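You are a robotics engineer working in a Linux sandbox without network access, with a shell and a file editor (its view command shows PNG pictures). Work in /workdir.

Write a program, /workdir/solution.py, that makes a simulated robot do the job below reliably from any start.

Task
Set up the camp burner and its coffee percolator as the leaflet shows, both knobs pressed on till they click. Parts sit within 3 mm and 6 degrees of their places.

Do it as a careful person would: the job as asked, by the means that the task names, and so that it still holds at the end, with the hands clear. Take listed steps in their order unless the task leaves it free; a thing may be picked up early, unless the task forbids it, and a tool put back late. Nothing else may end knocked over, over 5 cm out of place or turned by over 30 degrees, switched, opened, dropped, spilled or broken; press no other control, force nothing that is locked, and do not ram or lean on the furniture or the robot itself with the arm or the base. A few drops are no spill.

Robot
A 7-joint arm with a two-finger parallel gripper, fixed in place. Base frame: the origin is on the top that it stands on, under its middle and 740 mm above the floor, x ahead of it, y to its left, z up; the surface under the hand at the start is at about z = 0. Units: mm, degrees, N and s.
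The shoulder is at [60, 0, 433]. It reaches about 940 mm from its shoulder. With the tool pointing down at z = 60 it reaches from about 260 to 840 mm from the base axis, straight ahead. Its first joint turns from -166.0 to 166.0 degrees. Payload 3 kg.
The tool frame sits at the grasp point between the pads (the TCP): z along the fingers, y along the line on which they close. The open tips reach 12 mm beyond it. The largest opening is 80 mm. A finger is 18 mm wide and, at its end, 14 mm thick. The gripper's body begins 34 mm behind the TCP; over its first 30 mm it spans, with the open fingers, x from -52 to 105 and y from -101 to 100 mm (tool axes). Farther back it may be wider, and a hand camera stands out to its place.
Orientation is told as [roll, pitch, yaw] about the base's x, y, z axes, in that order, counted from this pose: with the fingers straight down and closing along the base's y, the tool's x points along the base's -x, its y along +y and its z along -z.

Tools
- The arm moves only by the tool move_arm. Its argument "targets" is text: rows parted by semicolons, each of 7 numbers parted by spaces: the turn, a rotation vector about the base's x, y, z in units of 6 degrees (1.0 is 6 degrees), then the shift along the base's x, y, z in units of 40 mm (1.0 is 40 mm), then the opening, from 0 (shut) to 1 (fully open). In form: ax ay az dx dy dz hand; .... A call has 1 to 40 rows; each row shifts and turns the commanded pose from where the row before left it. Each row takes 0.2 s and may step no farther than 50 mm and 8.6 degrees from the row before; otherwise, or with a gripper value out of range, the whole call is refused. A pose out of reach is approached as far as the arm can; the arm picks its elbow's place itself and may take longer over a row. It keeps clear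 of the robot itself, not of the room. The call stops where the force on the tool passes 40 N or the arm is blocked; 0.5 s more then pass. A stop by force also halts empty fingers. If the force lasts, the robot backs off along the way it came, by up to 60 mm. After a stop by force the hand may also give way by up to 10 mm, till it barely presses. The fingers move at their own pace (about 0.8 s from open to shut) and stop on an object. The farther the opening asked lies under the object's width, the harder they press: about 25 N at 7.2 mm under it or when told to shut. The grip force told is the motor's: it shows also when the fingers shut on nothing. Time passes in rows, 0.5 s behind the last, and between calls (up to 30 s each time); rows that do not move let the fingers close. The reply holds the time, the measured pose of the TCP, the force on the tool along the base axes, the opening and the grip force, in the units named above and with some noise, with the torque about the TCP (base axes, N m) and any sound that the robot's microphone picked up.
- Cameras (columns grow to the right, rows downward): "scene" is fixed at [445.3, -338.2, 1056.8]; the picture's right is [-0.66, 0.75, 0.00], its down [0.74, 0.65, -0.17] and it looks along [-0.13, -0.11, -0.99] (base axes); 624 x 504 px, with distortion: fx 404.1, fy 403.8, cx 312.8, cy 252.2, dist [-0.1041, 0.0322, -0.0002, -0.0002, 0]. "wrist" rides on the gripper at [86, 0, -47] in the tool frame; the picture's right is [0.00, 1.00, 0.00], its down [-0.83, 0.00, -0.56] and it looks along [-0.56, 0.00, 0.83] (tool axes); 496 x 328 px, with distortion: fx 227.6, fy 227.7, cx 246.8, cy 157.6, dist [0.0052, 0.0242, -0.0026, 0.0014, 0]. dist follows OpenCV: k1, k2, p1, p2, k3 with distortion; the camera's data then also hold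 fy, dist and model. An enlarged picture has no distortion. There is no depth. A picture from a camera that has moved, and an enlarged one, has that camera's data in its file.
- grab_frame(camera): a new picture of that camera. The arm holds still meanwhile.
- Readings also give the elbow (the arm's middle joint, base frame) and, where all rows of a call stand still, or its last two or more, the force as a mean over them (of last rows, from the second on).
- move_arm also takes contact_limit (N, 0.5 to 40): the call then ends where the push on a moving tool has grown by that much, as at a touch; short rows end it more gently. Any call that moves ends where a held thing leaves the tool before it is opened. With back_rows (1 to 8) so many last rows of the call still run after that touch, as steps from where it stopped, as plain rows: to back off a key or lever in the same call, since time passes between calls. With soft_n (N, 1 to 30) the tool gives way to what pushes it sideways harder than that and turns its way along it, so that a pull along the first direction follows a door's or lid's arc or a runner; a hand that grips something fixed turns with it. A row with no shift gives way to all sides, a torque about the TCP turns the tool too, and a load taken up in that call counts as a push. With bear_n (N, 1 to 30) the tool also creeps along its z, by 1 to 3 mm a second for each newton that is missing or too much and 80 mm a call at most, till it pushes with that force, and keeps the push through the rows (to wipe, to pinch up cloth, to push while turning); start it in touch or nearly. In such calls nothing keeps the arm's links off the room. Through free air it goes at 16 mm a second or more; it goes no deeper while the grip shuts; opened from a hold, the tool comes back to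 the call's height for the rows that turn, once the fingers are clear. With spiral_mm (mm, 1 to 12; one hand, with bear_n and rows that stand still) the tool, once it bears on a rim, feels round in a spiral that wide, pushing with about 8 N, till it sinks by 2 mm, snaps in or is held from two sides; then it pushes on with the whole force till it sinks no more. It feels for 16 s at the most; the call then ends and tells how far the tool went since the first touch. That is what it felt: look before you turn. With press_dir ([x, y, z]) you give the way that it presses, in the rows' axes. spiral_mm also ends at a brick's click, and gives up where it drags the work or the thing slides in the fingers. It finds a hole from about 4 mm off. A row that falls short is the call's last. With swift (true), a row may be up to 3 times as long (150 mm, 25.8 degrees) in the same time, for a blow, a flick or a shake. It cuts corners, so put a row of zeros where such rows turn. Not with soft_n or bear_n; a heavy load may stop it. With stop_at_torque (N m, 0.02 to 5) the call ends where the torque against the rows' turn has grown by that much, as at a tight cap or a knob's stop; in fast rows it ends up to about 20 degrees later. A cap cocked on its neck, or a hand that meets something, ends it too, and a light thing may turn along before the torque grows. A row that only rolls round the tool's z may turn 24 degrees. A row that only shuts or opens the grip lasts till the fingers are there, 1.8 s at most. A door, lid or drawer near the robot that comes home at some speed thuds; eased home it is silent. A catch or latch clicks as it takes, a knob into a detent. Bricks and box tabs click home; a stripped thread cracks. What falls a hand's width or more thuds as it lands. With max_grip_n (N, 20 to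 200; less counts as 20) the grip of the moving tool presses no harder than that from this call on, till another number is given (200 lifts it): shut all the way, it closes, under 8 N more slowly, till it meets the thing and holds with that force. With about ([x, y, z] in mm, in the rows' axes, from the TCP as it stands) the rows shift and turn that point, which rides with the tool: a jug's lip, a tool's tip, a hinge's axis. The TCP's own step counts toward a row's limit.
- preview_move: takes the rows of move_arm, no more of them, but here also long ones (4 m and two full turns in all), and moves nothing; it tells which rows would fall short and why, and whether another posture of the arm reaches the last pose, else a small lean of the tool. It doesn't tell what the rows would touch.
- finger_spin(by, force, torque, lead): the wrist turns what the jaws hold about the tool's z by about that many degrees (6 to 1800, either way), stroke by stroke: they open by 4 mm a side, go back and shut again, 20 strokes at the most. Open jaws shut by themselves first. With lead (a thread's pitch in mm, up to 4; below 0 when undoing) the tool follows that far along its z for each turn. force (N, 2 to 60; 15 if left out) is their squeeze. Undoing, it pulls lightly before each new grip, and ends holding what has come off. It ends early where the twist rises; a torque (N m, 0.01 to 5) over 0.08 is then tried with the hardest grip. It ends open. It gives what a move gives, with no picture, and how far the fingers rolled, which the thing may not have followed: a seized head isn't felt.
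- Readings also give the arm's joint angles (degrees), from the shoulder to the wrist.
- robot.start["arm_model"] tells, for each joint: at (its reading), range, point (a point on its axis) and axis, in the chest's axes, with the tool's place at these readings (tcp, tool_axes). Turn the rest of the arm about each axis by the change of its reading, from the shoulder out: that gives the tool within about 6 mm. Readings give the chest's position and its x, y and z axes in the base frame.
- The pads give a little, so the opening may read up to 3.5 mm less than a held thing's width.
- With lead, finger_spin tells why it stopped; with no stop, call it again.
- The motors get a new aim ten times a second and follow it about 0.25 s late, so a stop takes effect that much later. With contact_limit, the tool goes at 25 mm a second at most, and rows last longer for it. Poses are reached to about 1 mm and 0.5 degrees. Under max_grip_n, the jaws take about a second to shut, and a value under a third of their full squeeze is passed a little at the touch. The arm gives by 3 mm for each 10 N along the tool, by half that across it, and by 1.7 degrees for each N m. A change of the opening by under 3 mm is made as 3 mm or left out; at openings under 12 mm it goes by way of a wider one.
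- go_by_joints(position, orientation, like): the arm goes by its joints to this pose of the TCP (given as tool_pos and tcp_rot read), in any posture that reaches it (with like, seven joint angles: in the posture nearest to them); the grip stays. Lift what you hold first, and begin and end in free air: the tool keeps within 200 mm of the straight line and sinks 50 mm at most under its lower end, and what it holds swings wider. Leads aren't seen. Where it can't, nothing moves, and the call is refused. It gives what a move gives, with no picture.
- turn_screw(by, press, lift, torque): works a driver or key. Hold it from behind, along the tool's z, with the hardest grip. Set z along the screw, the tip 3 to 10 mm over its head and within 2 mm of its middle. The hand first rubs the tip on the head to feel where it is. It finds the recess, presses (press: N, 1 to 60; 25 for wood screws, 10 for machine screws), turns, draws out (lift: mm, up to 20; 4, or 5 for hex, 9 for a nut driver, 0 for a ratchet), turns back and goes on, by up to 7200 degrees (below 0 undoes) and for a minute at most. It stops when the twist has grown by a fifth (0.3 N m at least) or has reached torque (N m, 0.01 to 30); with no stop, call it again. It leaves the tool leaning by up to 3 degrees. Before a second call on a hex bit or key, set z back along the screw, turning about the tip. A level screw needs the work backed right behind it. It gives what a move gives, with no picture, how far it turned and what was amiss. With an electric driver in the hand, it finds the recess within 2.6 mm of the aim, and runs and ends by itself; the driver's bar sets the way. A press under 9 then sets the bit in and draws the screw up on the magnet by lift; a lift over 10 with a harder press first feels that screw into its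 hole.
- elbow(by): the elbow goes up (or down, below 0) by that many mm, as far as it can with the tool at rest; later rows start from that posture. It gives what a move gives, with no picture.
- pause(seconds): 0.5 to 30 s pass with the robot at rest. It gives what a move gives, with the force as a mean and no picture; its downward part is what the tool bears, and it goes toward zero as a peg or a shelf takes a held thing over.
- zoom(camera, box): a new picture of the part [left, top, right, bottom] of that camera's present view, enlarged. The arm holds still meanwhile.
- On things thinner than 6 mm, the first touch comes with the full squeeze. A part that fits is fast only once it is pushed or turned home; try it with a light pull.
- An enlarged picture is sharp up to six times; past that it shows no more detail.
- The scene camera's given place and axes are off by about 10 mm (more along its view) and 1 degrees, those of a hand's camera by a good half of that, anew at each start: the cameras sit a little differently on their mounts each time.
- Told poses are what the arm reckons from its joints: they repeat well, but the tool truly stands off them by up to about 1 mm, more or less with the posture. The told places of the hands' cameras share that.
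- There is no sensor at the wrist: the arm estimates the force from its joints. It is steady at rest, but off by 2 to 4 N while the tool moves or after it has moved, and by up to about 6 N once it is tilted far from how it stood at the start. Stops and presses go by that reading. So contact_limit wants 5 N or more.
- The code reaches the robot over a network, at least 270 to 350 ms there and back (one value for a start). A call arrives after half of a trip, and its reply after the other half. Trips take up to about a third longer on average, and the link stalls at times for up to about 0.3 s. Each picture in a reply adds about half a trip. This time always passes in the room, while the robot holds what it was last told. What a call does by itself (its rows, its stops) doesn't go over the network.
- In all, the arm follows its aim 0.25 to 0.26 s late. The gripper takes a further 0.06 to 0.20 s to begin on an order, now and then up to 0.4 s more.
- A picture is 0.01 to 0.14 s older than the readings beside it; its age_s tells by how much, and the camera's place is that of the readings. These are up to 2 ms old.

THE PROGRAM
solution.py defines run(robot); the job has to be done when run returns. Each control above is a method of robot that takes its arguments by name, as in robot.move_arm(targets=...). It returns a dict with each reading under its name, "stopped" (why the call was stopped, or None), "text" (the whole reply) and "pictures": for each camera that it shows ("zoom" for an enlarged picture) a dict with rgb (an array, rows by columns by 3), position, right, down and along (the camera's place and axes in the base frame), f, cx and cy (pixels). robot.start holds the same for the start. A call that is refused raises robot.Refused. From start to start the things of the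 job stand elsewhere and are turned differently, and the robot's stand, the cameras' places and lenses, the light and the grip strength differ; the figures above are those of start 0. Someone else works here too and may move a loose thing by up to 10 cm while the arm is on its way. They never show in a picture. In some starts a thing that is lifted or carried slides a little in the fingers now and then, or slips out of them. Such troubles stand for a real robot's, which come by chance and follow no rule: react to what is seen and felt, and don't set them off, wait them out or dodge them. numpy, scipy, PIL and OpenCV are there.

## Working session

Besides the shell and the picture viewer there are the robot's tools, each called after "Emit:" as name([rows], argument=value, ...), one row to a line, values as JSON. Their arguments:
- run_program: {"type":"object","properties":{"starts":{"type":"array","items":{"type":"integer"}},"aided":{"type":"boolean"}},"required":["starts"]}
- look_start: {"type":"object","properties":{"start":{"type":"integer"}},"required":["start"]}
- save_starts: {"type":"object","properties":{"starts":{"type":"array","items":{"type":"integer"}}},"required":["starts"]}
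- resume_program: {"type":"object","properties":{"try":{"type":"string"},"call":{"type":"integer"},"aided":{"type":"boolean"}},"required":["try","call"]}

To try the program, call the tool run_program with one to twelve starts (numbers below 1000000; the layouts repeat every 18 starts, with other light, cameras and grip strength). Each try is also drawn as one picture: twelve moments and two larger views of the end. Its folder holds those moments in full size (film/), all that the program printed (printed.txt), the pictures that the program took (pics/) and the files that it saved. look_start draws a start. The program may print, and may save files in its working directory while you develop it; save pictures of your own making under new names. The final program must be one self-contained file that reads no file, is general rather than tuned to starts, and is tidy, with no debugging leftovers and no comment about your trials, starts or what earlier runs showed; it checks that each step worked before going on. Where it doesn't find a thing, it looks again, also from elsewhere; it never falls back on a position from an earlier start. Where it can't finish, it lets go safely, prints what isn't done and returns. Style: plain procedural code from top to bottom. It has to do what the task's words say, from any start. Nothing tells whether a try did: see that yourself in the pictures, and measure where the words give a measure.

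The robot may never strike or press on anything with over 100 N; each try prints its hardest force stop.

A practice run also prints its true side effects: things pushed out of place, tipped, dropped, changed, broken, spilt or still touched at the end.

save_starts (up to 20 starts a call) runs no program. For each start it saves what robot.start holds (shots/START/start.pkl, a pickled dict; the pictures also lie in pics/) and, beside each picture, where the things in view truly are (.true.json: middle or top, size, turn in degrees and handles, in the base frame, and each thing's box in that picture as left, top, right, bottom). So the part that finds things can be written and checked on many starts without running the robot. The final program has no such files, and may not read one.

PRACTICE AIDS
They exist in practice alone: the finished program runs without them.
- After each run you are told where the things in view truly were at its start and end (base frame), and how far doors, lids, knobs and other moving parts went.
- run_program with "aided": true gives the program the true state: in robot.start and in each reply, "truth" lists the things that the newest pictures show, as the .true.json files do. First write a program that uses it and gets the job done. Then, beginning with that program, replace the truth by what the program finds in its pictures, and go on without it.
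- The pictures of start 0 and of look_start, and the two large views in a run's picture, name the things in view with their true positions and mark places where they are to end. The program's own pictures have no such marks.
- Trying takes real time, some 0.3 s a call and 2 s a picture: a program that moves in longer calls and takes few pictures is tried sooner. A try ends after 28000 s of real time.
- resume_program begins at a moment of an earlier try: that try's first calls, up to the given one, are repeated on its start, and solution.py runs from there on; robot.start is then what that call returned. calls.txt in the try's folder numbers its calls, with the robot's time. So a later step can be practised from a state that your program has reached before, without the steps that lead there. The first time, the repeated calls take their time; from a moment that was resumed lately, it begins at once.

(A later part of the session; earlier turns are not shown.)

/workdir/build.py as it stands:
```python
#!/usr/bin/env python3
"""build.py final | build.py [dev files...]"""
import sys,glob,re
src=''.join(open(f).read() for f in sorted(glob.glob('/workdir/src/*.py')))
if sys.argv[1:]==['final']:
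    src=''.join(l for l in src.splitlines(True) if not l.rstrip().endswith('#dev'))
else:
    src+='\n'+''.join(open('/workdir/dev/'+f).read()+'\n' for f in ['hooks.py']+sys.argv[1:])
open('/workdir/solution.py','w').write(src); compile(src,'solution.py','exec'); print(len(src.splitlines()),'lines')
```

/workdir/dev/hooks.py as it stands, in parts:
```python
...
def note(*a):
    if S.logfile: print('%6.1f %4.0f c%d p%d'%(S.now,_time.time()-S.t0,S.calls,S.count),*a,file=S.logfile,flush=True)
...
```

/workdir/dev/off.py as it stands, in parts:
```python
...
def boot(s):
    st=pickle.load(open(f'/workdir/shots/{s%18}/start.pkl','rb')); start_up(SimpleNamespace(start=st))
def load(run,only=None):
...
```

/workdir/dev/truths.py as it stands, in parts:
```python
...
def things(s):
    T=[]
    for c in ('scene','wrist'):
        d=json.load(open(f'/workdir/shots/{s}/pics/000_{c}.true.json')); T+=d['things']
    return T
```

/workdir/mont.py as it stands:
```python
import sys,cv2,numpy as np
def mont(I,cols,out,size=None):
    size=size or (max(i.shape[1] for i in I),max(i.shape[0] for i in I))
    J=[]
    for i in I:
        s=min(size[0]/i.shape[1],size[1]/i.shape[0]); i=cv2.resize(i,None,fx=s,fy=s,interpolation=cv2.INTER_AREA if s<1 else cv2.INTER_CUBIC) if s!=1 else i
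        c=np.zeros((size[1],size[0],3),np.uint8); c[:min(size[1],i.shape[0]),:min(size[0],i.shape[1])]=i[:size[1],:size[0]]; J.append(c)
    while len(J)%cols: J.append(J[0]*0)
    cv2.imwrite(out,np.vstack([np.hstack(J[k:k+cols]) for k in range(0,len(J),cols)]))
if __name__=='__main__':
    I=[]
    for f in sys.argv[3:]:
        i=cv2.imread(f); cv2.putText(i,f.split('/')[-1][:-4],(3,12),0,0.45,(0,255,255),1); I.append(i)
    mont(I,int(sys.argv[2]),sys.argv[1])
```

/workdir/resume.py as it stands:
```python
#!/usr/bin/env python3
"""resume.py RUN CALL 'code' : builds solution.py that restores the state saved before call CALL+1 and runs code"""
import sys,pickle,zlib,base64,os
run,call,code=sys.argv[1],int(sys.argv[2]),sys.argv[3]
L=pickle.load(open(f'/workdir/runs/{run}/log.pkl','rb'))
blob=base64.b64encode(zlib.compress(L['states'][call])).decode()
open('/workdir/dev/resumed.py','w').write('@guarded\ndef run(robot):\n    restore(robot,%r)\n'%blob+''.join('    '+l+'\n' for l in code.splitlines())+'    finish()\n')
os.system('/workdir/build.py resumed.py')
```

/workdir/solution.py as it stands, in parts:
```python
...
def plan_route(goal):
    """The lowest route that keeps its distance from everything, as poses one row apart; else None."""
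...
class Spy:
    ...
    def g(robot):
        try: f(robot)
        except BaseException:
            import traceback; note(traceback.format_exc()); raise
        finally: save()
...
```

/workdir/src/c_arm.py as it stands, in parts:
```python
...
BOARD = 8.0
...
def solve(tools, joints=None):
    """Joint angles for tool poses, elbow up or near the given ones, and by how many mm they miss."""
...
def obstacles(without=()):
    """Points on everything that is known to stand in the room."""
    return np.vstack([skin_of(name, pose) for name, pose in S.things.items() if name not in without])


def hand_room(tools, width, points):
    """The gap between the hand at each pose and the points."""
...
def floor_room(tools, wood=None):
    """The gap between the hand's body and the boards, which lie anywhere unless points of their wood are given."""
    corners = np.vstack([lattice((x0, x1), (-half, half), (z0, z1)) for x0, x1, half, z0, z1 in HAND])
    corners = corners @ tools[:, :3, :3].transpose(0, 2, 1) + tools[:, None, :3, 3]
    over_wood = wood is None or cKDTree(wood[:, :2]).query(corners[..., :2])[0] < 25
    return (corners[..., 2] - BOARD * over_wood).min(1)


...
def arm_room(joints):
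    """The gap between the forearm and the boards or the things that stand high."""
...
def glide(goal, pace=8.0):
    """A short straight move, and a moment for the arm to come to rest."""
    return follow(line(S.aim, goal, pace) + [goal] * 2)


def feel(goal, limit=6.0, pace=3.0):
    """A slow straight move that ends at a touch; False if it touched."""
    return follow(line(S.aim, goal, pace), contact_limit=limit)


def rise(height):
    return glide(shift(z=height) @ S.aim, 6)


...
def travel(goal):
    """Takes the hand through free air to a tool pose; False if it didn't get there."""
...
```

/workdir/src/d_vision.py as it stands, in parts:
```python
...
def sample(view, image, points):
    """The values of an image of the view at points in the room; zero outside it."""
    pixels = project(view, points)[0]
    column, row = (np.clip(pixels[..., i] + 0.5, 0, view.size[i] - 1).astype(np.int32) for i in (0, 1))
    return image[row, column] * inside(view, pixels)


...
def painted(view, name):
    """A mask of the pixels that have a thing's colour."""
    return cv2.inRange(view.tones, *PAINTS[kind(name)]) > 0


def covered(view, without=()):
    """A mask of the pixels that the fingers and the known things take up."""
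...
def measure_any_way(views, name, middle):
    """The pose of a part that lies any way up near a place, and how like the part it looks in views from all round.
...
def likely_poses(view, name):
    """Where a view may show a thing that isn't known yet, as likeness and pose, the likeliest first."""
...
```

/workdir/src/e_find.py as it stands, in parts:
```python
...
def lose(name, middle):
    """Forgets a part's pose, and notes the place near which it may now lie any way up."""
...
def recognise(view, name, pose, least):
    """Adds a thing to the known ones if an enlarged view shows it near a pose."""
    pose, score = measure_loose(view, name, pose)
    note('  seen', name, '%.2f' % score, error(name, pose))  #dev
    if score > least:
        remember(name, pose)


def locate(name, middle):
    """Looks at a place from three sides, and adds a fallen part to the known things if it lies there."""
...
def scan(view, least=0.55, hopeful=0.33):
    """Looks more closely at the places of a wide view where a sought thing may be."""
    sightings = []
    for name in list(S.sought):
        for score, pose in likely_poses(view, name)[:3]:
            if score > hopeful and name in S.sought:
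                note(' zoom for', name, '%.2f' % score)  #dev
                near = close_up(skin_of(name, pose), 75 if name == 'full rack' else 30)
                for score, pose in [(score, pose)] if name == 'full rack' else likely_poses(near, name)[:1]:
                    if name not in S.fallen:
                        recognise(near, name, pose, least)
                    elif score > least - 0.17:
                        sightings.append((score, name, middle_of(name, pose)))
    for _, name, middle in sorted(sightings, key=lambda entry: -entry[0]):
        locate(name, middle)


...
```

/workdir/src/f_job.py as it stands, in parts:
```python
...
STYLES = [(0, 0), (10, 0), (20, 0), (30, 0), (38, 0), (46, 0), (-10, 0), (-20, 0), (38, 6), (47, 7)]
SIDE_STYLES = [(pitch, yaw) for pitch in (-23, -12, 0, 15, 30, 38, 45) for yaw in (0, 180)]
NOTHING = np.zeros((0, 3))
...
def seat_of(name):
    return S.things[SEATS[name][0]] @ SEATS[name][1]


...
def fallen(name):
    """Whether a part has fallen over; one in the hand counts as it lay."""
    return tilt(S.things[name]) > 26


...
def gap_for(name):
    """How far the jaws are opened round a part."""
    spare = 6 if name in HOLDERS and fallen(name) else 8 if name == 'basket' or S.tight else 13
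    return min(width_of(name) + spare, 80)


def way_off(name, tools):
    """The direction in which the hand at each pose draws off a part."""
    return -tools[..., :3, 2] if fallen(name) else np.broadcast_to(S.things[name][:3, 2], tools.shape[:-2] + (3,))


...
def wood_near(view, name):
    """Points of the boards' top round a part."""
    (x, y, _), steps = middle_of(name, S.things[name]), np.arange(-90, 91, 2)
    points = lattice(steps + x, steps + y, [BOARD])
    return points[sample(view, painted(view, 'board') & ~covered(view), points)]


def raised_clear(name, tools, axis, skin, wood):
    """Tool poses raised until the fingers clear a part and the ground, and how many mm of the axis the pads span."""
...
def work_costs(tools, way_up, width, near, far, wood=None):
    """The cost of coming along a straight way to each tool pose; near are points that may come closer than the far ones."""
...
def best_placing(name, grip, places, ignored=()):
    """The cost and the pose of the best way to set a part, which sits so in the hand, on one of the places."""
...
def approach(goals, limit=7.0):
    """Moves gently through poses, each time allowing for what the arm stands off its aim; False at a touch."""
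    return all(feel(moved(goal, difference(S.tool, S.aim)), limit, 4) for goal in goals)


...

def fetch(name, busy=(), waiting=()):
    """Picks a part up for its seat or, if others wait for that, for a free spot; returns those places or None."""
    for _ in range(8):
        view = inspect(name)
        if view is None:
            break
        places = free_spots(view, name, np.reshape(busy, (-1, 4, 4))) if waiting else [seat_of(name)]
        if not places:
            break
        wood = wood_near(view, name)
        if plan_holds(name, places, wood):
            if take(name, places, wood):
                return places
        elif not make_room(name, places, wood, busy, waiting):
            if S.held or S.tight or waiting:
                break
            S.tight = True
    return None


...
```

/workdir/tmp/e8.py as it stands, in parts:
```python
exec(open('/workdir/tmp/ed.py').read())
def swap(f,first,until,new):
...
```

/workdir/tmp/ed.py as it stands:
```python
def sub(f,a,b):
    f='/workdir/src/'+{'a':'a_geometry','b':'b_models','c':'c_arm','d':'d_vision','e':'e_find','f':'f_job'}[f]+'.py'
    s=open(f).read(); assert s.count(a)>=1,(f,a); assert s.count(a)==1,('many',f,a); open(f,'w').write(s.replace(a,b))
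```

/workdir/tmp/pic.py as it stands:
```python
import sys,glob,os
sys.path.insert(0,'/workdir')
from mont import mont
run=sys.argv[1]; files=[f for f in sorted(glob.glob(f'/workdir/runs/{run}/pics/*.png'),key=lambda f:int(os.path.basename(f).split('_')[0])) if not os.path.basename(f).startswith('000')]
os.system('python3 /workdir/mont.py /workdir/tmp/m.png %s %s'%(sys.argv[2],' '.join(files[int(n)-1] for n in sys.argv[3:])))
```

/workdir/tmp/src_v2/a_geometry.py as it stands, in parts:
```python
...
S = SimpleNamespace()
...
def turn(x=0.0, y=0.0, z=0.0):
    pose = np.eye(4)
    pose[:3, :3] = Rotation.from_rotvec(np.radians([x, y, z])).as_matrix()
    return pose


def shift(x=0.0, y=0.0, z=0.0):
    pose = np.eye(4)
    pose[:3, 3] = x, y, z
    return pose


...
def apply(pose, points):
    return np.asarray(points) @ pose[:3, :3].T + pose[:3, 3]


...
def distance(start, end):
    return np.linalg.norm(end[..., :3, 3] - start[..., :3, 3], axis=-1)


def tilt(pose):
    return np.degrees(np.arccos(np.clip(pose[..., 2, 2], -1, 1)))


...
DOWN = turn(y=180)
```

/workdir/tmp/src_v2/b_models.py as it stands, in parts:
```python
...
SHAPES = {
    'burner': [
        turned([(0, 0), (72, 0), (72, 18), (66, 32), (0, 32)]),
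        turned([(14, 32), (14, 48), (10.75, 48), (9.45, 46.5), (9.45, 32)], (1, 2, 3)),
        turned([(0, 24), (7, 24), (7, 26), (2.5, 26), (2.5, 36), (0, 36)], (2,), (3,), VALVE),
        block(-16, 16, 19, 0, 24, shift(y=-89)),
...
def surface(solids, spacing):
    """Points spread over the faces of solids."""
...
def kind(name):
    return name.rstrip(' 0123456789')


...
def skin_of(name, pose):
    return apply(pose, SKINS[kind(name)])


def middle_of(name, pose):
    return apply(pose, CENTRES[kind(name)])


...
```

```bash
cd /workdir && ls runs/030_start47/pics | head -30; cat > tmp/m1.py <<'EOF'
exec(open('/workdir/dev/off.py').read())
def state_of(run,call):
    L=pickle.load(open('/workdir/runs/'+run+'/log.pkl','rb')); vars(S).update(pickle.loads(L['states'][call]))
def why(name,places,wood):
    pose=S.things[name]; fine=apply(pose, surface(SHAPES[kind(name)], 2.5))
    for style in SIDE_STYLES if fallen(name) else STYLES:
        t0,axis=(side_holds if fallen(name) else top_holds)(name,*style); tools,spans=raised_clear(name,t0,axis,fine,wood)
        c=work_costs(tools,35*way_off(name,tools),gap_for(name),skin_of(name,pose),obstacles([name]),wood if fallen(name) else None); i=np.argmin(c+100*(spans<=2))
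        t=tools[i:i+1]; j,m=solve(t)
        b=best_placing(name,np.linalg.inv(np.linalg.inv(pose)@tools[i]),places)
        print(style,'raise %.1f span %.1f cost %.1f'%(distance(t0[i],t[0]),spans[i],c[i]),'miss %.0f floor %.0f arm %.0f'%(m[0],floor_room(t,wood)[0],arm_room(j)[0]),{k:round(float(hand_room(t,gap_for(name),skin_of(k,S.things[k]))[0]),1) for k in S.things if hand_room(t,gap_for(name),skin_of(k,S.things[k]))[0]<8},'place %.1f lean %.0f low %.0f'%(b[0],tilt(b[1]),skin_of(name,b[1])[:,2].min()))
EOF
cat > tmp/m2.py <<'EOF'
exec(open('/workdir/tmp/m1.py').read())
boot(47); state_of('030_start47',104)
why('burner head',[seat_of('burner head')],NOTHING)
EOF
python3 tmp/m2.py; python3 tmp/pic.py 030_start47 3 33 34 52
```

```text
093_wrist.json
093_wrist.png
094_zoom.json
094_zoom.png
096_zoom.json
096_zoom.png
097_zoom.json
097_zoom.png
099_zoom.json
099_zoom.png
102_zoom.json
102_zoom.png
104_zoom.json
104_zoom.png
107_wrist.json
107_wrist.png
110_wrist.json
110_wrist.png
113_wrist.json
113_wrist.png
114_zoom.json
114_zoom.png
117_wrist.json
117_wrist.png
118_zoom.json
118_zoom.png
120_zoom.json
120_zoom.png
122_wrist.json
122_wrist.png
(-23, 0) raise 0.0 span 10.0 cost inf miss 0 floor 27 arm 129 {'burner': 0.0, 'burner head': 6.5} place inf lean 0 low 35
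(-23, 180) raise 0.0 span 10.0 cost inf miss 0 floor 27 arm 33 {'burner': 0.0, 'burner head': 6.5} place 2.0 lean 0 low 35
(-12, 0) raise 0.0 span 10.0 cost inf miss 0 floor 49 arm 116 {'burner': 0.0, 'burner head': 6.5} place inf lean 0 low 35
(-12, 180) raise 0.0 span 10.0 cost inf miss 0 floor 49 arm 69 {'burner': 0.1, 'burner head': 6.5} place 1.7 lean 0 low 35
(0, 0) raise 0.0 span 10.0 cost inf miss 0 floor 58 arm 100 {'burner': 0.1, 'burner head': 6.5} place 2.6 lean 0 low 35
(0, 180) raise 0.0 span 10.0 cost inf miss 0 floor 58 arm 100 {'burner': 0.1, 'burner head': 6.5} place 1.6 lean 0 low 35
(15, 0) raise 0.0 span 10.0 cost inf miss 0 floor 52 arm 59 {'burner': 0.0, 'burner head': 6.5} place 1.7 lean 0 low 35
(15, 180) raise 0.0 span 10.0 cost inf miss 0 floor 52 arm 119 {'burner': 0.0, 'burner head': 6.5} place 2.0 lean 0 low 35
(30, 0) raise 0.0 span 10.0 cost inf miss 0 floor 37 arm 9 {'burner': 0.0, 'burner head': 6.5} place 2.3 lean 0 low 35
(30, 180) raise 0.0 span 10.0 cost inf miss 0 floor 37 arm 138 {'burner': 0.0, 'burner head': 6.5} place inf lean 0 low 35
(38, 0) raise 0.0 span 10.0 cost inf miss 42 floor 27 arm -19 {'burner': 0.0, 'burner head': 6.5} place 3.3 lean 0 low 35
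(38, 180) raise 0.0 span 10.0 cost inf miss 0 floor 27 arm 127 {'burner': 0.0, 'burner head': 6.5} place inf lean 0 low 35
(45, 0) raise 0.0 span 10.0 cost inf miss 99 floor 18 arm -42 {'burner': 0.0, 'burner head': 6.5} place inf lean 0 low 35
(45, 180) raise 0.0 span 10.0 cost inf miss 0 floor 18 arm 102 {'burner': 0.0, 'support 1': 7.5, 'burner head': 6.5} place inf lean 0 low 35Traceback (most recent call last):
  File "/workdir/tmp/pic.py", line 5, in <module>
    os.system('python3 /workdir/mont.py /workdir/tmp/m.png %s %s'%(sys.argv[2],' '.join(files[int(n)-1] for n in sys.argv[3:])))
                                                                               ~~~~~~~~^^^^^^^^^^^^^^^^^^^^^^^^^^^^^^^^^^^^^^^
  File "/workdir/tmp/pic.py", line 5, in <genexpr>
    os.system('python3 /workdir/mont.py /workdir/tmp/m.png %s %s'%(sys.argv[2],' '.join(files[int(n)-1] for n in sys.argv[3:])))
                                                                                        ~~~~~^^^^^^^^^^
IndexError: list index out of range
```

```bash
cd /workdir && python3 tmp/pic.py 030_start47 3 1 2 3 17 19 21
```

```text
(no output)
```

View /workdir/tmp/m.png

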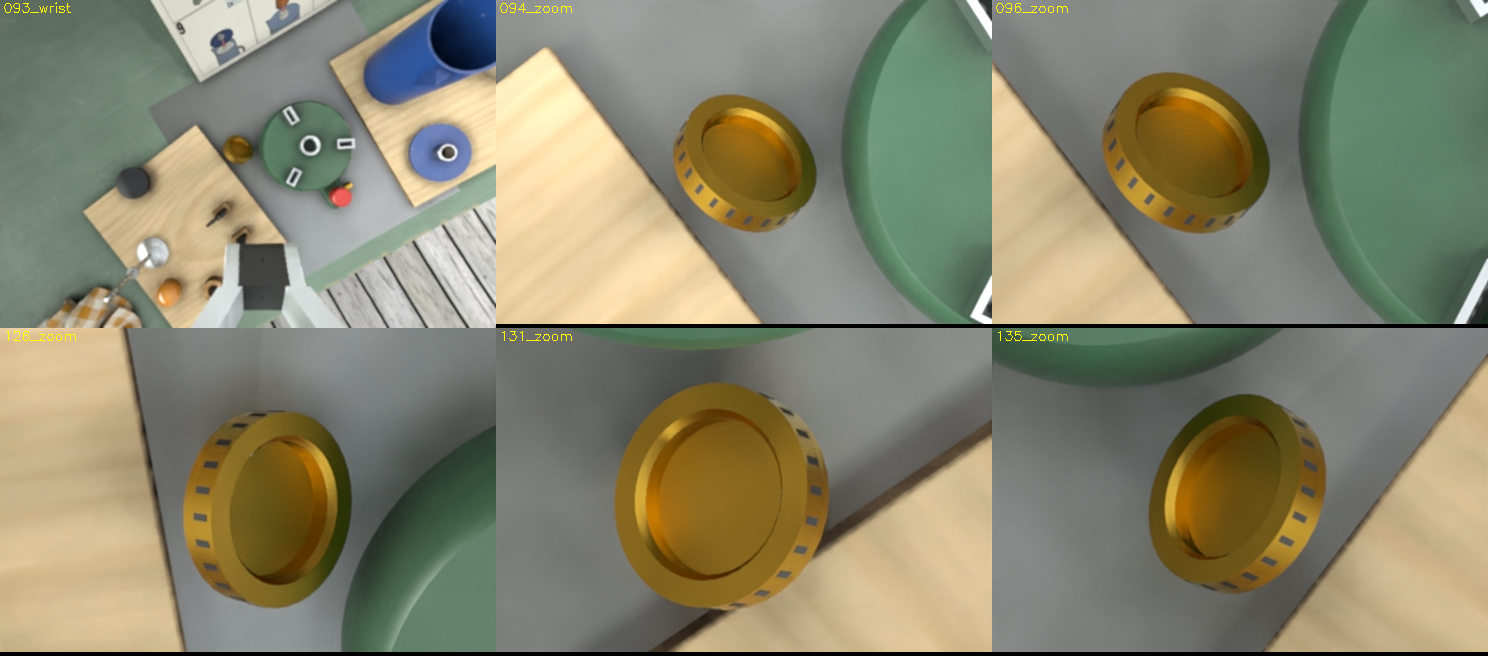

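```bash
cd /workdir && python3 - <<'EOF'
exec(open('/workdir/tmp/ed.py').read())
sub('e',"""                for score, pose in [(score, pose)] if name == 'full rack' else likely_poses(near, name)[:1]:
                    if name not in S.fallen:
                        recognise(near, name, pose, least)
                    elif score > least - 0.17:
                        sightings.append((score, name, middle_of(name, pose)))
    for _, name, middle in sorted(sightings, key=lambda entry: -entry[0]):
        locate(name, middle)
""","""                if name in S.fallen:
                    middle = middle_of(name, pose)
                    sightings += [(name, middle)] * int(measure_any_way([near], name, middle)[1] > least - 0.15)
                else:
                    for _, pose in [(score, pose)] if name == 'full rack' else likely_poses(near, name)[:1]:
                        recognise(near, name, pose, least)
    for name, middle in sightings:
        locate(name, middle)
""")
sub('f',"""def fetch(name, busy=(), waiting=()):""",'''def push_free(name, wood):
    """Pushes a part that can't be held where it lies toward open ground; False if there is no way to."""
    skin, middle, far = skin_of(name, S.things[name]), middle_of(name, S.things[name]), obstacles([name])
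    ground = skin[:, 2].min()
    in_the_way, options = cKDTree(np.vstack([far, wood - [0, 0, 4]] if ground < 5 else [far])), []
    for angle in range(0, 360, 15):
        way = turn(z=angle)[:3, 0]
        gaps = [min(in_the_way.query(skin[::2] + length * way)[0].min(), 35) for length in (0, 10, 20, 30, 40)]
        tips = shift(*middle[:2], ground + 3) @ shift(*way * (((skin - middle) @ way).min() - 15))
        if min(gaps[1:]) < min(gaps[0] - 1, 8) or S.tabletop.find_simplex((middle + 40 * way)[:2]) < 0:
            continue
        for yaw, pitch in ((0, 0), (0, -15), (180, 0), (180, 15), (180, 30)):
            start = tips @ turn(z=angle + yaw) @ DOWN @ turn(y=pitch) @ shift(x=0, z=-12 - 9 * abs(np.tan(np.radians(pitch))))
            tools = np.array([shift(*length * way) @ start for length in (0, 23, 46)])
            tools[:, 2, 3] += (BOARD - min(ground, BOARD)) * (hand_room(tools, 0, wood).min() < 2)
            if hand_room(tools[:1], 0, skin)[0] > 1.5:
                cost = work_costs(tools, (0, 0, 50), 0, NOTHING, far).max() - gaps[-1] / 4
                options += [(cost, tools, way)] * int(np.isfinite(cost))
    S.opening = 0.0
    for _, tools, way in sorted(options, key=lambda entry: entry[0])[:3]:
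        note('PUSH', name, way.round(1), len(options))  #dev
        if travel(shift(z=50) @ tools[0]):
            if approach([shift(z=20) @ tools[0], tools[0]], 6):
                feel(tools[-1])
                glide(shift(*-8 * way) @ S.aim, 3)
            rise(60)
            lose(name, middle + 40 * way)
            return True
    return False


def fetch(name, busy=(), waiting=()):''')
sub('f',"""            if S.held or S.tight or waiting:
                break
            S.tight = True
""","""            if S.held or waiting or S.tight and not (name in S.things and push_free(name, wood)):
                break
            S.tight = True
""")
EOF
./resume.py 025_start47 70 "lose('burner head', np.append(S.tool[:2,3],21))
note('RESULT',install('burner head'))"
```

```text
1907 lines
```

Emit:
resume_program(try="025_start47", call=70, aided=true)

```text
start 47: the program ran to its end; ended at 255 s after 23 calls; force stops 0; side effects: none; picture: runs/031_start47/film.png
truly, at the start (base frame, mm): camp burner middle [150.0, -481.0, 24.0], turned 93.0 degrees; burner head middle [74.0, -640.0, 21.0], turned 128.0 degrees; burner cap middle [46.0, -743.0, 16.0], turned 61.0 degrees; pot support middle [255.0, -640.0, 35.0], turned 98.0 degrees; pot support middle [205.0, -646.0, 35.0], turned 98.0 degrees; pot support middle [155.0, -653.0, 35.0], turned 98.0 degrees; coffee pot middle [100.0, -293.0, 68.0], turned 120.0 degrees; pump stem middle [158.0, -777.0, 68.0], turned 98.0 degrees; coffee basket middle [165.0, -156.0, 27.0], turned 90.0 degrees; spreader plate middle [272.0, -120.0, 14.0], turned 102.0 degrees; pot lid middle [245.0, -308.0, 19.0], turned 90.0 degrees; gas knob middle [288.0, -652.0, 16.0], turned -89.0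 degrees; lid knob middle [223.0, -781.0, 21.0], turned 88.0 degrees; percolator leaflet middle [-139.0, -364.0, 133.0], turned 90.0 degrees; coffee pot board middle [170.0, -248.0, 4.0], turned 90.0 degrees; burner board middle [163.0, -710.0, 12.0], turned 98.0 degrees
truly, at the end (base frame, mm): camp burner middle [150.0, -481.0, 24.0], turned 93.0 degrees; burner head middle [86.0, -580.0, 15.0], turned 114.0 degrees; burner cap middle [46.0, -743.0, 16.0], turned 61.0 degrees; pot support middle [255.0, -640.0, 35.0], turned 98.0 degrees; pot support middle [205.0, -646.0, 35.0], turned 98.0 degrees; pot support middle [155.0, -653.0, 35.0], turned 98.0 degrees; coffee pot middle [100.0, -293.0, 68.0], turned 120.0 degrees; pump stem middle [158.0, -777.0, 68.0], turned 98.0 degrees; coffee basket middle [165.0, -156.0, 27.0], turned 90.0 degrees; spreader plate middle [272.0, -120.0, 14.0], turned 102.0 degrees; pot lid middle [245.0, -308.0, 19.0], turned 90.0 degrees; gas knob middle [222.0, -477.0, 34.0], turned -82.0 degrees; lid knob middle [223.0, -781.0, 21.0], turned 88.0 degrees; burner board middle [163.0, -710.0, 12.0], turned 98.0 degrees; percolator leaflet middle [-139.0, -364.0, 133.0], turned 90.0 degrees; yellow cloth middle [224.0, -937.0, 19.0], its own corners [[229.0, -946.0, 1.0], [218.0, -851.0, 6.0], [203.0, -856.0, 23.0], [298.0, -1011.0, 1.0]], 29% lying open
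```

```bash
cd /workdir && ./lg 031_start47 0 1e9 all
```

```text
164 c70 p32 LOSE burner head [104. -564. 21.]
164 c70 p32 travel [142. -586. 293.] 16
168 c72 p33 zoom for burner head .50
168 c73 p34 any way 13:.30/-0 44:.81/198 84:.00/-57 131:.00/-47 156:.33/6 169:.31/2
168 c73 p34 zoom for burner head .45
168 c74 p35 any way 17:.00/-68 44:.81/194 83:.20/-20 127:.00/-44 158:.34/6 166:.34/7
168 c74 p35 travel [60. -573. 201.] 11
192 c76 p36 travel [111. -641. 190.] 20
198 c78 p37 travel [110. -546. 201.] 38
207 c80 p38 any way 19:.23/-113 45:.76/714 66:.27/-36 122:.23/-88 159:.17/-92 167:.18/-139
207 c80 p38 located burner head .76 [93. -574. 20.] err [-.2 0 .6] tilt 45/44
207 c80 p38 travel [58. -620. 249.] 10
225 c83 p40 look burner head .79 err [-.7 -.3 .5] tilt 45/44
225 c83 p40 travel [67. -627. 249.] 7
233 c86 p42 look burner head .82 err [-.4 -.6 .5] tilt 45/44
233 c86 p42 travel [78. -631. 249.] 7
241 c89 p44 look burner head .81 err [-.6 -.4 .4] tilt 45/44
241 c89 p44 travel [89. -633. 249.] 7
249 c92 p46 look burner head .80 err [-.3 -.3 .3] tilt 45/44
249 c92 p46 RESULT False
249 c93 p47 END
```

```bash
cd /workdir && cat > tmp/m2.py <<'EOF'
exec(open('/workdir/tmp/m1.py').read())
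V=load('031_start47'); state_of('031_start47',91); name='burner head'
v=[v for v in V if v.wide and v.on_hand][-1]; wood=wood_near(v,name)
skin, middle, far = skin_of(name, S.things[name]), middle_of(name, S.things[name]), obstacles([name])
ground = skin[:, 2].min(); T=cKDTree(np.vstack([far, wood - [0, 0, 4]])); print(ground,len(wood),middle)
for angle in range(0,360,15):
    way = turn(z=angle)[:3, 0]
    gaps = np.array([min(T.query(skin[::2] + length * way)[0].min(), 35) for length in (0, 10, 20, 30, 40)])
    tips = shift(*middle[:2], ground + 3) @ shift(*way * (((skin - middle) @ way).min() - 15)); out=''
    for yaw,pitch in ((0, 0), (0, -15), (180, 0), (180, 15), (180, 30)):
        start = tips @ turn(z=angle + yaw) @ DOWN @ turn(y=pitch) @ shift(x=0, z=-12 - 9 * abs(np.tan(np.radians(pitch))))
        tools = np.array([shift(*length * way) @ start for length in (0, 23, 46)])
        tools[:, 2, 3] += (BOARD - min(ground, BOARD)) * (hand_room(tools, 0, wood).min() < 2)
        out+=' %.0f/%.0f/%.1f'%(hand_room(tools[:1], 0, skin)[0],hand_room(tools,0,far).min(),work_costs(tools, (0, 0, 50), 0, NOTHING, far).max())
    print(angle,gaps.round(),S.tabletop.find_simplex((middle + 40 * way)[:2])>=0,out)
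EOF
python3 tmp/m2.py
```

```text
0.7551759186363896 2735 [  85.4427285  -580.35658183   15.41243438]
0 [6. 3. 2. 2. 1.] True  6/9/2.7 8/0/inf 6/9/2.7 8/7/3.5 10/9/3.2
15 [6. 2. 2. 1. 1.] True  6/9/2.7 7/13/2.0 6/9/2.7 7/13/2.0 10/19/2.1
30 [6. 3. 1. 1. 1.] True  6/0/inf 8/11/2.4 6/0/inf 8/11/2.4 10/19/1.6
45 [6. 1. 1. 1. 1.] True  6/0/inf 8/0/inf 6/0/inf 8/0/inf 10/4/6.9
60 [6. 3. 1. 2. 1.] True  5/0/inf 9/0/inf 5/0/inf 9/0/inf 11/0/inf
75 [6. 2. 1. 1. 1.] True  5/0/inf 10/0/inf 5/0/inf 10/0/inf 12/0/inf
90 [6. 2. 1. 1. 2.] True  5/5/4.6 9/0/inf 5/5/4.6 9/0/inf 13/0/inf
105 [6. 4. 1. 2. 1.] True  5/9/3.5 8/7/3.7 5/9/2.8 8/7/3.5 12/0/inf
120 [6. 5. 2. 1. 2.] True  5/9/7.4 8/2/inf 5/9/2.7 8/8/3.3 13/0/inf
135 [6. 7. 7. 6. 5.] True  5/9/inf 10/0/inf 5/7/3.6 10/0/inf 13/0/inf
150 [ 6. 10. 11. 13. 15.] True  5/9/inf 9/0/inf 5/6/4.0 9/0/inf 11/0/inf
165 [ 6.  8. 11. 15. 23.] True  5/9/5.5 9/4/inf 5/9/2.7 9/4/5.6 10/0/inf
180 [ 6.  5.  7. 11. 15.] True  6/7/3.6 8/0/inf 6/7/3.6 8/0/inf 10/0/inf
195 [6. 3. 3. 4. 7.] True  6/0/inf 7/0/inf 6/0/inf 7/0/inf 10/0/inf
210 [6. 3. 1. 3. 0.] True  6/0/inf 8/0/inf 6/0/inf 8/0/inf 10/0/inf
225 [6. 3. 2. 1. 0.] True  6/0/inf 7/0/inf 6/0/inf 7/0/inf 11/0/inf
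240 [6. 1. 1. 0. 1.] True  6/0/inf 7/0/inf 6/0/inf 7/0/inf 10/0/inf
255 [6. 0. 1. 1. 1.] True  6/0/inf 7/0/inf 6/0/inf 7/0/inf 10/0/inf
270 [6. 1. 1. 1. 1.] True  6/0/inf 9/0/inf 6/0/inf 9/0/inf 10/0/inf
285 [6. 1. 1. 1. 1.] True  7/0/inf 10/0/inf 7/0/inf 10/0/inf 11/0/inf
300 [6. 1. 1. 0. 1.] True  6/4/5.6 9/4/6.6 6/4/10.3 9/4/11.2 10/0/inf
315 [6. 1. 1. 1. 1.] True  6/9/2.7 8/4/5.8 6/9/inf 8/4/inf 10/0/inf
330 [6. 1. 2. 1. 1.] True  6/9/2.7 7/5/5.7 6/9/inf 7/5/5.9 10/0/inf
345 [6. 2. 1. 3. 1.] True  6/9/2.7 7/0/inf 6/9/4.6 7/5/5.7 10/0/inf
```

```bash
cd /workdir && cat > tmp/m2.py <<'EOF'
exec(open('/workdir/tmp/m1.py').read())
V=load('031_start47'); state_of('031_start47',91); name='burner head'
def note(*a): print(*a)
def travel(g): print('travel',g[:3,3],plan_route(g) is not None); return False
for v in [v for v in V if v.wide and v.on_hand][-2:]:
    wood=wood_near(v,name); print(S.tight,len(wood),push_free(name,wood))
EOF
python3 tmp/m2.py; grep -n "push_free" solution.py; tail -5 runs/031_start47/log.txt; grep -c PUSH runs/031_start47/log.txt
```

```text
True 2728 False
PUSH burner head [-1.   0.3  0. ] 5
travel [ 120.06449728 -589.63345682   73.        ] True
PUSH burner head [-1.   0.3  0. ] 5
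travel [ 120.06449728 -589.63345682   73.        ] True
PUSH burner head [-1.   0.3  0. ] 5
travel [ 123.66738296 -590.59884713   74.92048132] True
True 2735 False
1554:def push_free(name, wood):
1599:            if S.held or waiting or S.tight and not (name in S.things and push_free(name, wood)):
 240.9  115 c89 p44 look burner head 0.81 err [-0.6 -0.4  0.4] tilt 45/44
 240.9  119 c89 p44 travel [  89. -633.  249.] 7
 248.6  126 c92 p46 look burner head 0.80 err [-0.3 -0.3  0.3] tilt 45/44
 248.6  131 c92 p46 RESULT False
 248.6  136 c93 p47 END
0
```

```bash
cd /workdir && python3 - <<'EOF'
exec(open('/workdir/tmp/ed.py').read())
sub('f',"""    return points[sample(view, painted(view, 'board') & ~covered(view), points)]
""","""    wooden = sample(view, painted(view, 'board') & ~covered(view), points).reshape(len(steps), -1)
    return points[cv2.morphologyEx(wooden.astype(np.uint8), cv2.MORPH_OPEN, np.ones((3, 3))).ravel() > 0]
""")
EOF
python3 tmp/m2.py; ./resume.py 031_start47 89 "S.sought=[]
note('RESULT',install('burner head'))"; ./resume.py 025_start47 70 "lose('burner head', np.append(S.tool[:2,3],21))
note('RESULT',install('burner head'))"
```

```text
PUSH burner head [-1.   0.3  0. ] 6
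travel [ 120.06449728 -589.63345682   73.        ] True
PUSH burner head [-1.   0.3  0. ] 6
travel [ 120.06449728 -589.63345682   73.        ] True
PUSH burner head [-1.   0.3  0. ] 6
travel [ 123.66738296 -590.59884713   74.92048132] True
True 2682 False
PUSH burner head [-1.   0.3  0. ] 7
travel [ 120.06449728 -589.63345682   73.        ] True
PUSH burner head [-1.   0.3  0. ] 7
travel [ 120.06449728 -589.63345682   73.        ] True
PUSH burner head [-1.   0.3  0. ] 7
travel [ 123.66738296 -590.59884713   74.92048132] True
True 2715 False
1908 lines
1908 lines
```

Emit:
resume_program(try="025_start47", call=70, aided=true)

```text
start 47: the program ran to its end; ended at 331 s after 62 calls; force stops 0; side effects: none; picture: runs/032_start47/film.png
truly, at the start (base frame, mm): camp burner middle [150.0, -481.0, 24.0], turned 93.0 degrees; burner head middle [74.0, -640.0, 21.0], turned 128.0 degrees; burner cap middle [46.0, -743.0, 16.0], turned 61.0 degrees; pot support middle [255.0, -640.0, 35.0], turned 98.0 degrees; pot support middle [205.0, -646.0, 35.0], turned 98.0 degrees; pot support middle [155.0, -653.0, 35.0], turned 98.0 degrees; coffee pot middle [100.0, -293.0, 68.0], turned 120.0 degrees; pump stem middle [158.0, -777.0, 68.0], turned 98.0 degrees; coffee basket middle [165.0, -156.0, 27.0], turned 90.0 degrees; spreader plate middle [272.0, -120.0, 14.0], turned 102.0 degrees; pot lid middle [245.0, -308.0, 19.0], turned 90.0 degrees; gas knob middle [288.0, -652.0, 16.0], turned -89.0 degrees; lid knob middle [223.0, -781.0, 21.0], turned 88.0 degrees; percolator leaflet middle [-139.0, -364.0, 133.0], turned 90.0 degrees; coffee pot board middle [170.0, -248.0, 4.0], turned 90.0 degrees; burner board middle [163.0,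 -710.0, 12.0], turned 98.0 degrees
truly, at the end (base frame, mm): camp burner middle [150.0, -481.0, 24.0], turned 93.0 degrees; burner head middle [131.0, -482.0, 48.0], turned 54.0 degrees; pot support middle [255.0, -640.0, 35.0], turned 98.0 degrees; pot support middle [205.0, -646.0, 35.0], turned 98.0 degrees; coffee pot middle [100.0, -293.0, 68.0], turned 120.0 degrees; pump stem middle [158.0, -777.0, 68.0], turned 98.0 degrees; coffee basket middle [165.0, -156.0, 27.0], turned 90.0 degrees; spreader plate middle [272.0, -120.0, 14.0], turned 102.0 degrees; pot lid middle [245.0, -308.0, 19.0], turned 90.0 degrees; gas knob middle [222.0, -477.0, 34.0], turned -82.0 degrees; lid knob middle [223.0, -781.0, 21.0], turned 88.0 degrees; burner board middle [163.0, -710.0, 12.0], turned 98.0 degrees; coffee pot board middle [170.0, -248.0, 4.0], turned 90.0 degrees; percolator leaflet middle [-139.0, -364.0, 133.0], turned 90.0 degrees
```

```bash
cd /workdir && ./lg 032_start47 240 1e9 all
```

```text
248 c99 p47 LOSE burner head [47. -570. 15.]
248 c99 p47 travel [85. -591. 293.] 15
252 c101 p48 TRUTH MOVED burner head [86.0, -580.0, 15.0] -> [51.0, -580.0, 15.0] tilt 45
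252 c101 p48 zoom for burner head .57
252 c102 p49 any way 11:.00/-67 32:.38/31 84:.27/-8 135:.72/113 135:.72/112 164:.30/1
252 c102 p49 zoom for burner head .44
252 c103 p50 any way 29:.40/35 35:.35/10 63:.28/-7 135:.72/108 135:.72/109 164:.33/5
252 c103 p50 travel [13. -579. 200.] 11
268 c105 p51 travel [46. -612. 200.] 18
273 c107 p52 travel [63. -551. 200.] 36
281 c109 p53 any way 28:.29/-18 45:.68/580 65:.22/-114 134:.40/106 135:.57/278 168:.26/-31
281 c109 p53 located burner head .68 [46. -579. 19.] err [0 -.2 .6] tilt 45/45
281 c109 p53 travel [29. -614. 249.] 10
292 c112 p55 look burner head .78 err [-.1 -.5 .5] tilt 45/45
292 c112 p55 hold burner head cost 3.5 (0, 180, 0) of 6 lean 0
292 c112 p55 travel [45. -579. 59.] 24
299 c115 p56 look burner head .74 err [.2 -.2 .1] tilt 45/45
305 c118 p56 down [-.2 -.4 .4 .3 .3 -.3]
307 c119 p56 shut 47.4
309 c120 p56 lifted 47.4
309 c120 p56 travel [134. -484. 102.] 22
315 c122 p57 in hand burner head q .26 .85 [.4 0 .4 0 -.2 0] [-3. .4 4.6 .1 0 .1] err [.9 -.9 5.4] tilt 0/0
315 c123 p58 target burner q .95 [.1 -.1 .1 0 0 0]
320 c126 p58 entry [.8 -.4 .2 -.2 .1 .1]
322 c127 p58 < move_arm [133.4, -485.0, 63.9] [.5, -1.1, 1.5] 47.1 row 5: touch
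322 c127 p58 sunk [-.3 -.2 -.2 -.2 .1 .2] [.5 -1.1 1.5] 47.1 False
330 c131 p59 check burner head q .81 0 [-.5 -.2 -.3 -.1 0 0] err [.8 .1 -.3] tilt 0/0
330 c131 p59 RESULT True
330 c132 p60 END
```

```bash
cd /workdir && ./resume.py 026_start61 255 "lose('spreader plate', np.append(S.tool[:2,3],14))
note('RESULT',install('spreader plate'))"
```

```text
1908 lines
```

Emit:
resume_program(try="026_start61", call=255, aided=true)

```text
start 61: the program ran to its end; ended at 1442 s after 294 calls; force stops 1, the hardest at 40 N; side effects: none; picture: runs/033_start61/film.png
truly, at the start (base frame, mm): camp burner middle [483.0, -184.0, 24.0], turned 133.0 degrees; burner head middle [701.0, -440.0, 21.0], turned 61.0 degrees; burner cap middle [671.0, -169.0, 13.0], turned 121.0 degrees; pot support middle [688.0, -243.0, 35.0], turned 135.0 degrees; pot support middle [652.0, -278.0, 35.0], turned 135.0 degrees; pot support middle [616.0, -313.0, 35.0], turned 135.0 degrees; coffee pot middle [313.0, -102.0, 68.0], turned 165.0 degrees; pump stem middle [550.0, -314.0, 68.0], turned 136.0 degrees; coffee basket middle [262.0, 42.0, 27.0], turned 135.0 degrees; spreader plate middle [344.0, 165.0, 13.0], turned 57.0 degrees; pot lid middle [426.0, -9.0, 19.0], turned 135.0 degrees; gas knob middle [618.0, -437.0, 16.0], turned -37.0 degrees; lid knob middle [834.0, -325.0, 18.0], turned -112.0 degrees; percolator leaflet middle [293.0, -439.0, 133.0], turned 153.0 degrees
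truly, at the end (base frame, mm): camp burner middle [483.0, -184.0, 24.0], turned 133.0 degrees; pot support middle [460.0, -154.0, 61.0], turned 104.0 degrees; pot support middle [511.0, -209.0, 61.0], turned -17.0 degrees; pot support middle [439.0, -226.0, 61.0], turned -137.0 degrees; coffee pot middle [463.0, -189.0, 138.0], turned 133.0 degrees; pump stem middle [471.0, -196.0, 142.0], turned -79.0 degrees; coffee basket middle [472.0, -196.0, 166.0], turned 118.0 degrees; spreader plate middle [644.0, -394.0, 14.0], turned 112.0 degrees; pot lid middle [426.0, -9.0, 19.0], turned 135.0 degrees; gas knob middle [535.0, -134.0, 34.0], turned 36.0 degrees; lid knob middle [834.0, -325.0, 18.0], turned -112.0 degrees; burner board middle [657.0, -354.0, 12.0], turned 135.0 degrees; yellow cloth middle [856.0, -469.0, 19.0], its own corners [[865.0, -472.0, 1.0], [791.0, -413.0, 6.0], [784.0, -427.0, 23.0], [961.0, -469.0, 1.0]], 29% lying open; percolator leaflet middle [293.0, -439.0, 133.0], turned 153.0 degrees
```

```bash
cd /workdir && ./lg 033_start61 0 1e9 all
```

```text
549 c255 p83 LOSE spreader plate [479. -117. 14.]
549 c255 p83 travel [521. -107. 293.] 11
552 c257 p84 zoom for spreader plate .86
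552 c258 p85 any way 23:.00/-51 23:.00/-51 72:.00/-50 131:.00/-34 157:.00/-37 171:.95/132
552 c258 p85 zoom for spreader plate .51
552 c259 p86 any way 26:.26/-7 64:.24/-11 109:.00/-27 115:.10/-29 154:.00/-27 164:.00/-26
552 c259 p86 zoom for spreader plate .47
552 c260 p87 any way 28:.22/-23 67:.25/-9 91:.00/-47 118:.00/-35 159:.00/-27 167:.00/-26
552 c260 p87 travel [478. -79. 203.] 10
578 c262 p88 travel [534. -111. 203.] 23
584 c264 p89 travel [533. -46. 203.] 41
595 c267 p90 any way 8:.58/205 32:.00/-215 69:.00/-204 126:.00/-158 171:.76/410 172:.76/411
595 c267 p90 located spreader plate .76 [515. -78. 12.] err [.5 .2 -.3] tilt 172/172
595 c267 p90 travel [538. -114. 255.] 14
614 c270 p92 look spreader plate .98 err [.5 .2 -.3] tilt 172/172
614 c270 p92 travel [554. -99. 255.] 9
620 c273 p94 look spreader plate .98 err [.9 .3 -.3] tilt 171/172
620 c273 p94 hold spreader plate cost 13.0 (30, 180, 0) of 3 lean 134
620 c273 p94 travel [514. -58. 46.] 28
630 c276 p95 look spreader plate .97 err [.1 .1 -.3] tilt 171/172
636 c279 p95 down [-.2 .7 0 .3 -.3 0]
638 c280 p95 shut 68.2
641 c281 p95 lifted 68.2
641 c281 p95 put down spreader plate [576. -381. 35.] 8.332270901850347 lean 133 low 8
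641 c281 p95 travel [576. -383. 73.] 40
655 c284 p95 < move_arm [575.6, -383.3, 34.8] [.0, -1.2, -.3] 37.1 row 6: the held thing left the tool
663 c287 p95 LOSE spreader plate [577. -377. 14.]
663 c287 p95 travel [614. -356. 293.] 17
667 c289 p96 TRUTH MOVED spreader plate [516.0, -78.0, 7.0] -> [576.0, -365.0, 14.0] tilt 180
667 c289 p96 zoom for spreader plate 1.00
667 c290 p97 any way 2:.83/115 25:.00/-51 70:.00/-48 131:.00/-37 176:.99/146 175:.99/146
667 c290 p97 zoom for spreader plate .50
667 c291 p98 any way 20:.21/-21 68:.00/-30 80:.00/-45 105:.00/-37 130:.00/-25 156:.34/3
667 c291 p98 zoom for spreader plate .45
667 c292 p99 any way 14:.00/-49 50:.00/-49 102:.00/-37 131:.38/17 139:.00/-37 160:.38/17
667 c292 p99 travel [539. -365. 202.] 11
688 c294 p100 travel [595. -397. 202.] 23
694 c296 p101 travel [594. -333. 202.] 41
704 c299 p102 any way 0:.49/147 35:.00/-218 70:.00/-222 130:.00/-152 160:.32/15 180:.65/318
704 c299 p102 located spreader plate .65 [576. -365. 12.] err [.1 .4 -.2] tilt 180/180
704 c299 p102 travel [576. -408. 263.] 13
717 c302 p104 look spreader plate .94 err [.3 .1 -.2] tilt 180/180
717 c302 p104 travel [587. -407. 263.] 7
721 c305 p106 look spreader plate .93 err [.4 .2 -.2] tilt 180/180
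721 c305 p106 travel [598. -402. 263.] 7
729 c308 p108 look spreader plate .94 err [.5 .3 -.2] tilt 180/180
729 c308 p108 hold spreader plate cost 11.7 (30, 0, 19) of 66 lean 125
729 c308 p108 travel [577. -384. 55.] 16
741 c311 p109 look spreader plate .96 err [0 .4 -.5] tilt 180/180
747 c314 p109 down [-.2 -.4 -.4 .1 -.2 .2]
749 c315 p109 shut 68.6
751 c316 p109 lifted 68.6
751 c316 p109 put down spreader plate [634. -414. 38.] 8.227809387402166 lean 125 low 8
751 c316 p109 travel [633. -416. 77.] 32
763 c319 p109 < move_arm [632.1, -415.5, 40.0] [.4, -1.2, 1.9] 68.6 row 8: touch
771 c322 p109 LOSE spreader plate [637. -410. 14.]
771 c322 p109 travel [667. -380. 293.] 15
774 c324 p110 TRUTH MOVED spreader plate [576.0, -365.0, 14.0] -> [642.0, -398.0, 14.0] tilt 180
774 c324 p110 zoom for spreader plate 1.00
774 c325 p111 any way 3:.83/94 27:.00/-51 68:.00/-50 132:.00/-36 172:.99/146 176:.99/146
774 c325 p111 zoom for spreader plate .57
774 c326 p112 any way 19:.00/-7 58:.00/-10 80:.00/-9 125:.00/-14 142:.00/-3 159:.00/-14
774 c326 p112 zoom for spreader plate .49
774 c327 p113 any way 23:.00/-10 36:.00/-13 71:.00/-17 122:.00/-19 134:.00/-19 160:.18/-4
774 c327 p113 travel [605. -399. 202.] 12
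791 c329 p114 travel [661. -430. 202.] 23
797 c331 p115 travel [661. -366. 202.] 41
808 c334 p116 any way 0:.54/179 34:.00/-218 68:.00/-221 126:.00/-153 155:.00/-157 179:.72/376
808 c334 p116 located spreader plate .72 [642. -398. 12.] err [.7 .3 -.5] tilt 179/180
808 c334 p116 travel [631. -439. 262.] 12
818 c337 p118 look spreader plate .92 err [.9 .1 -.4] tilt 179/180
...
```

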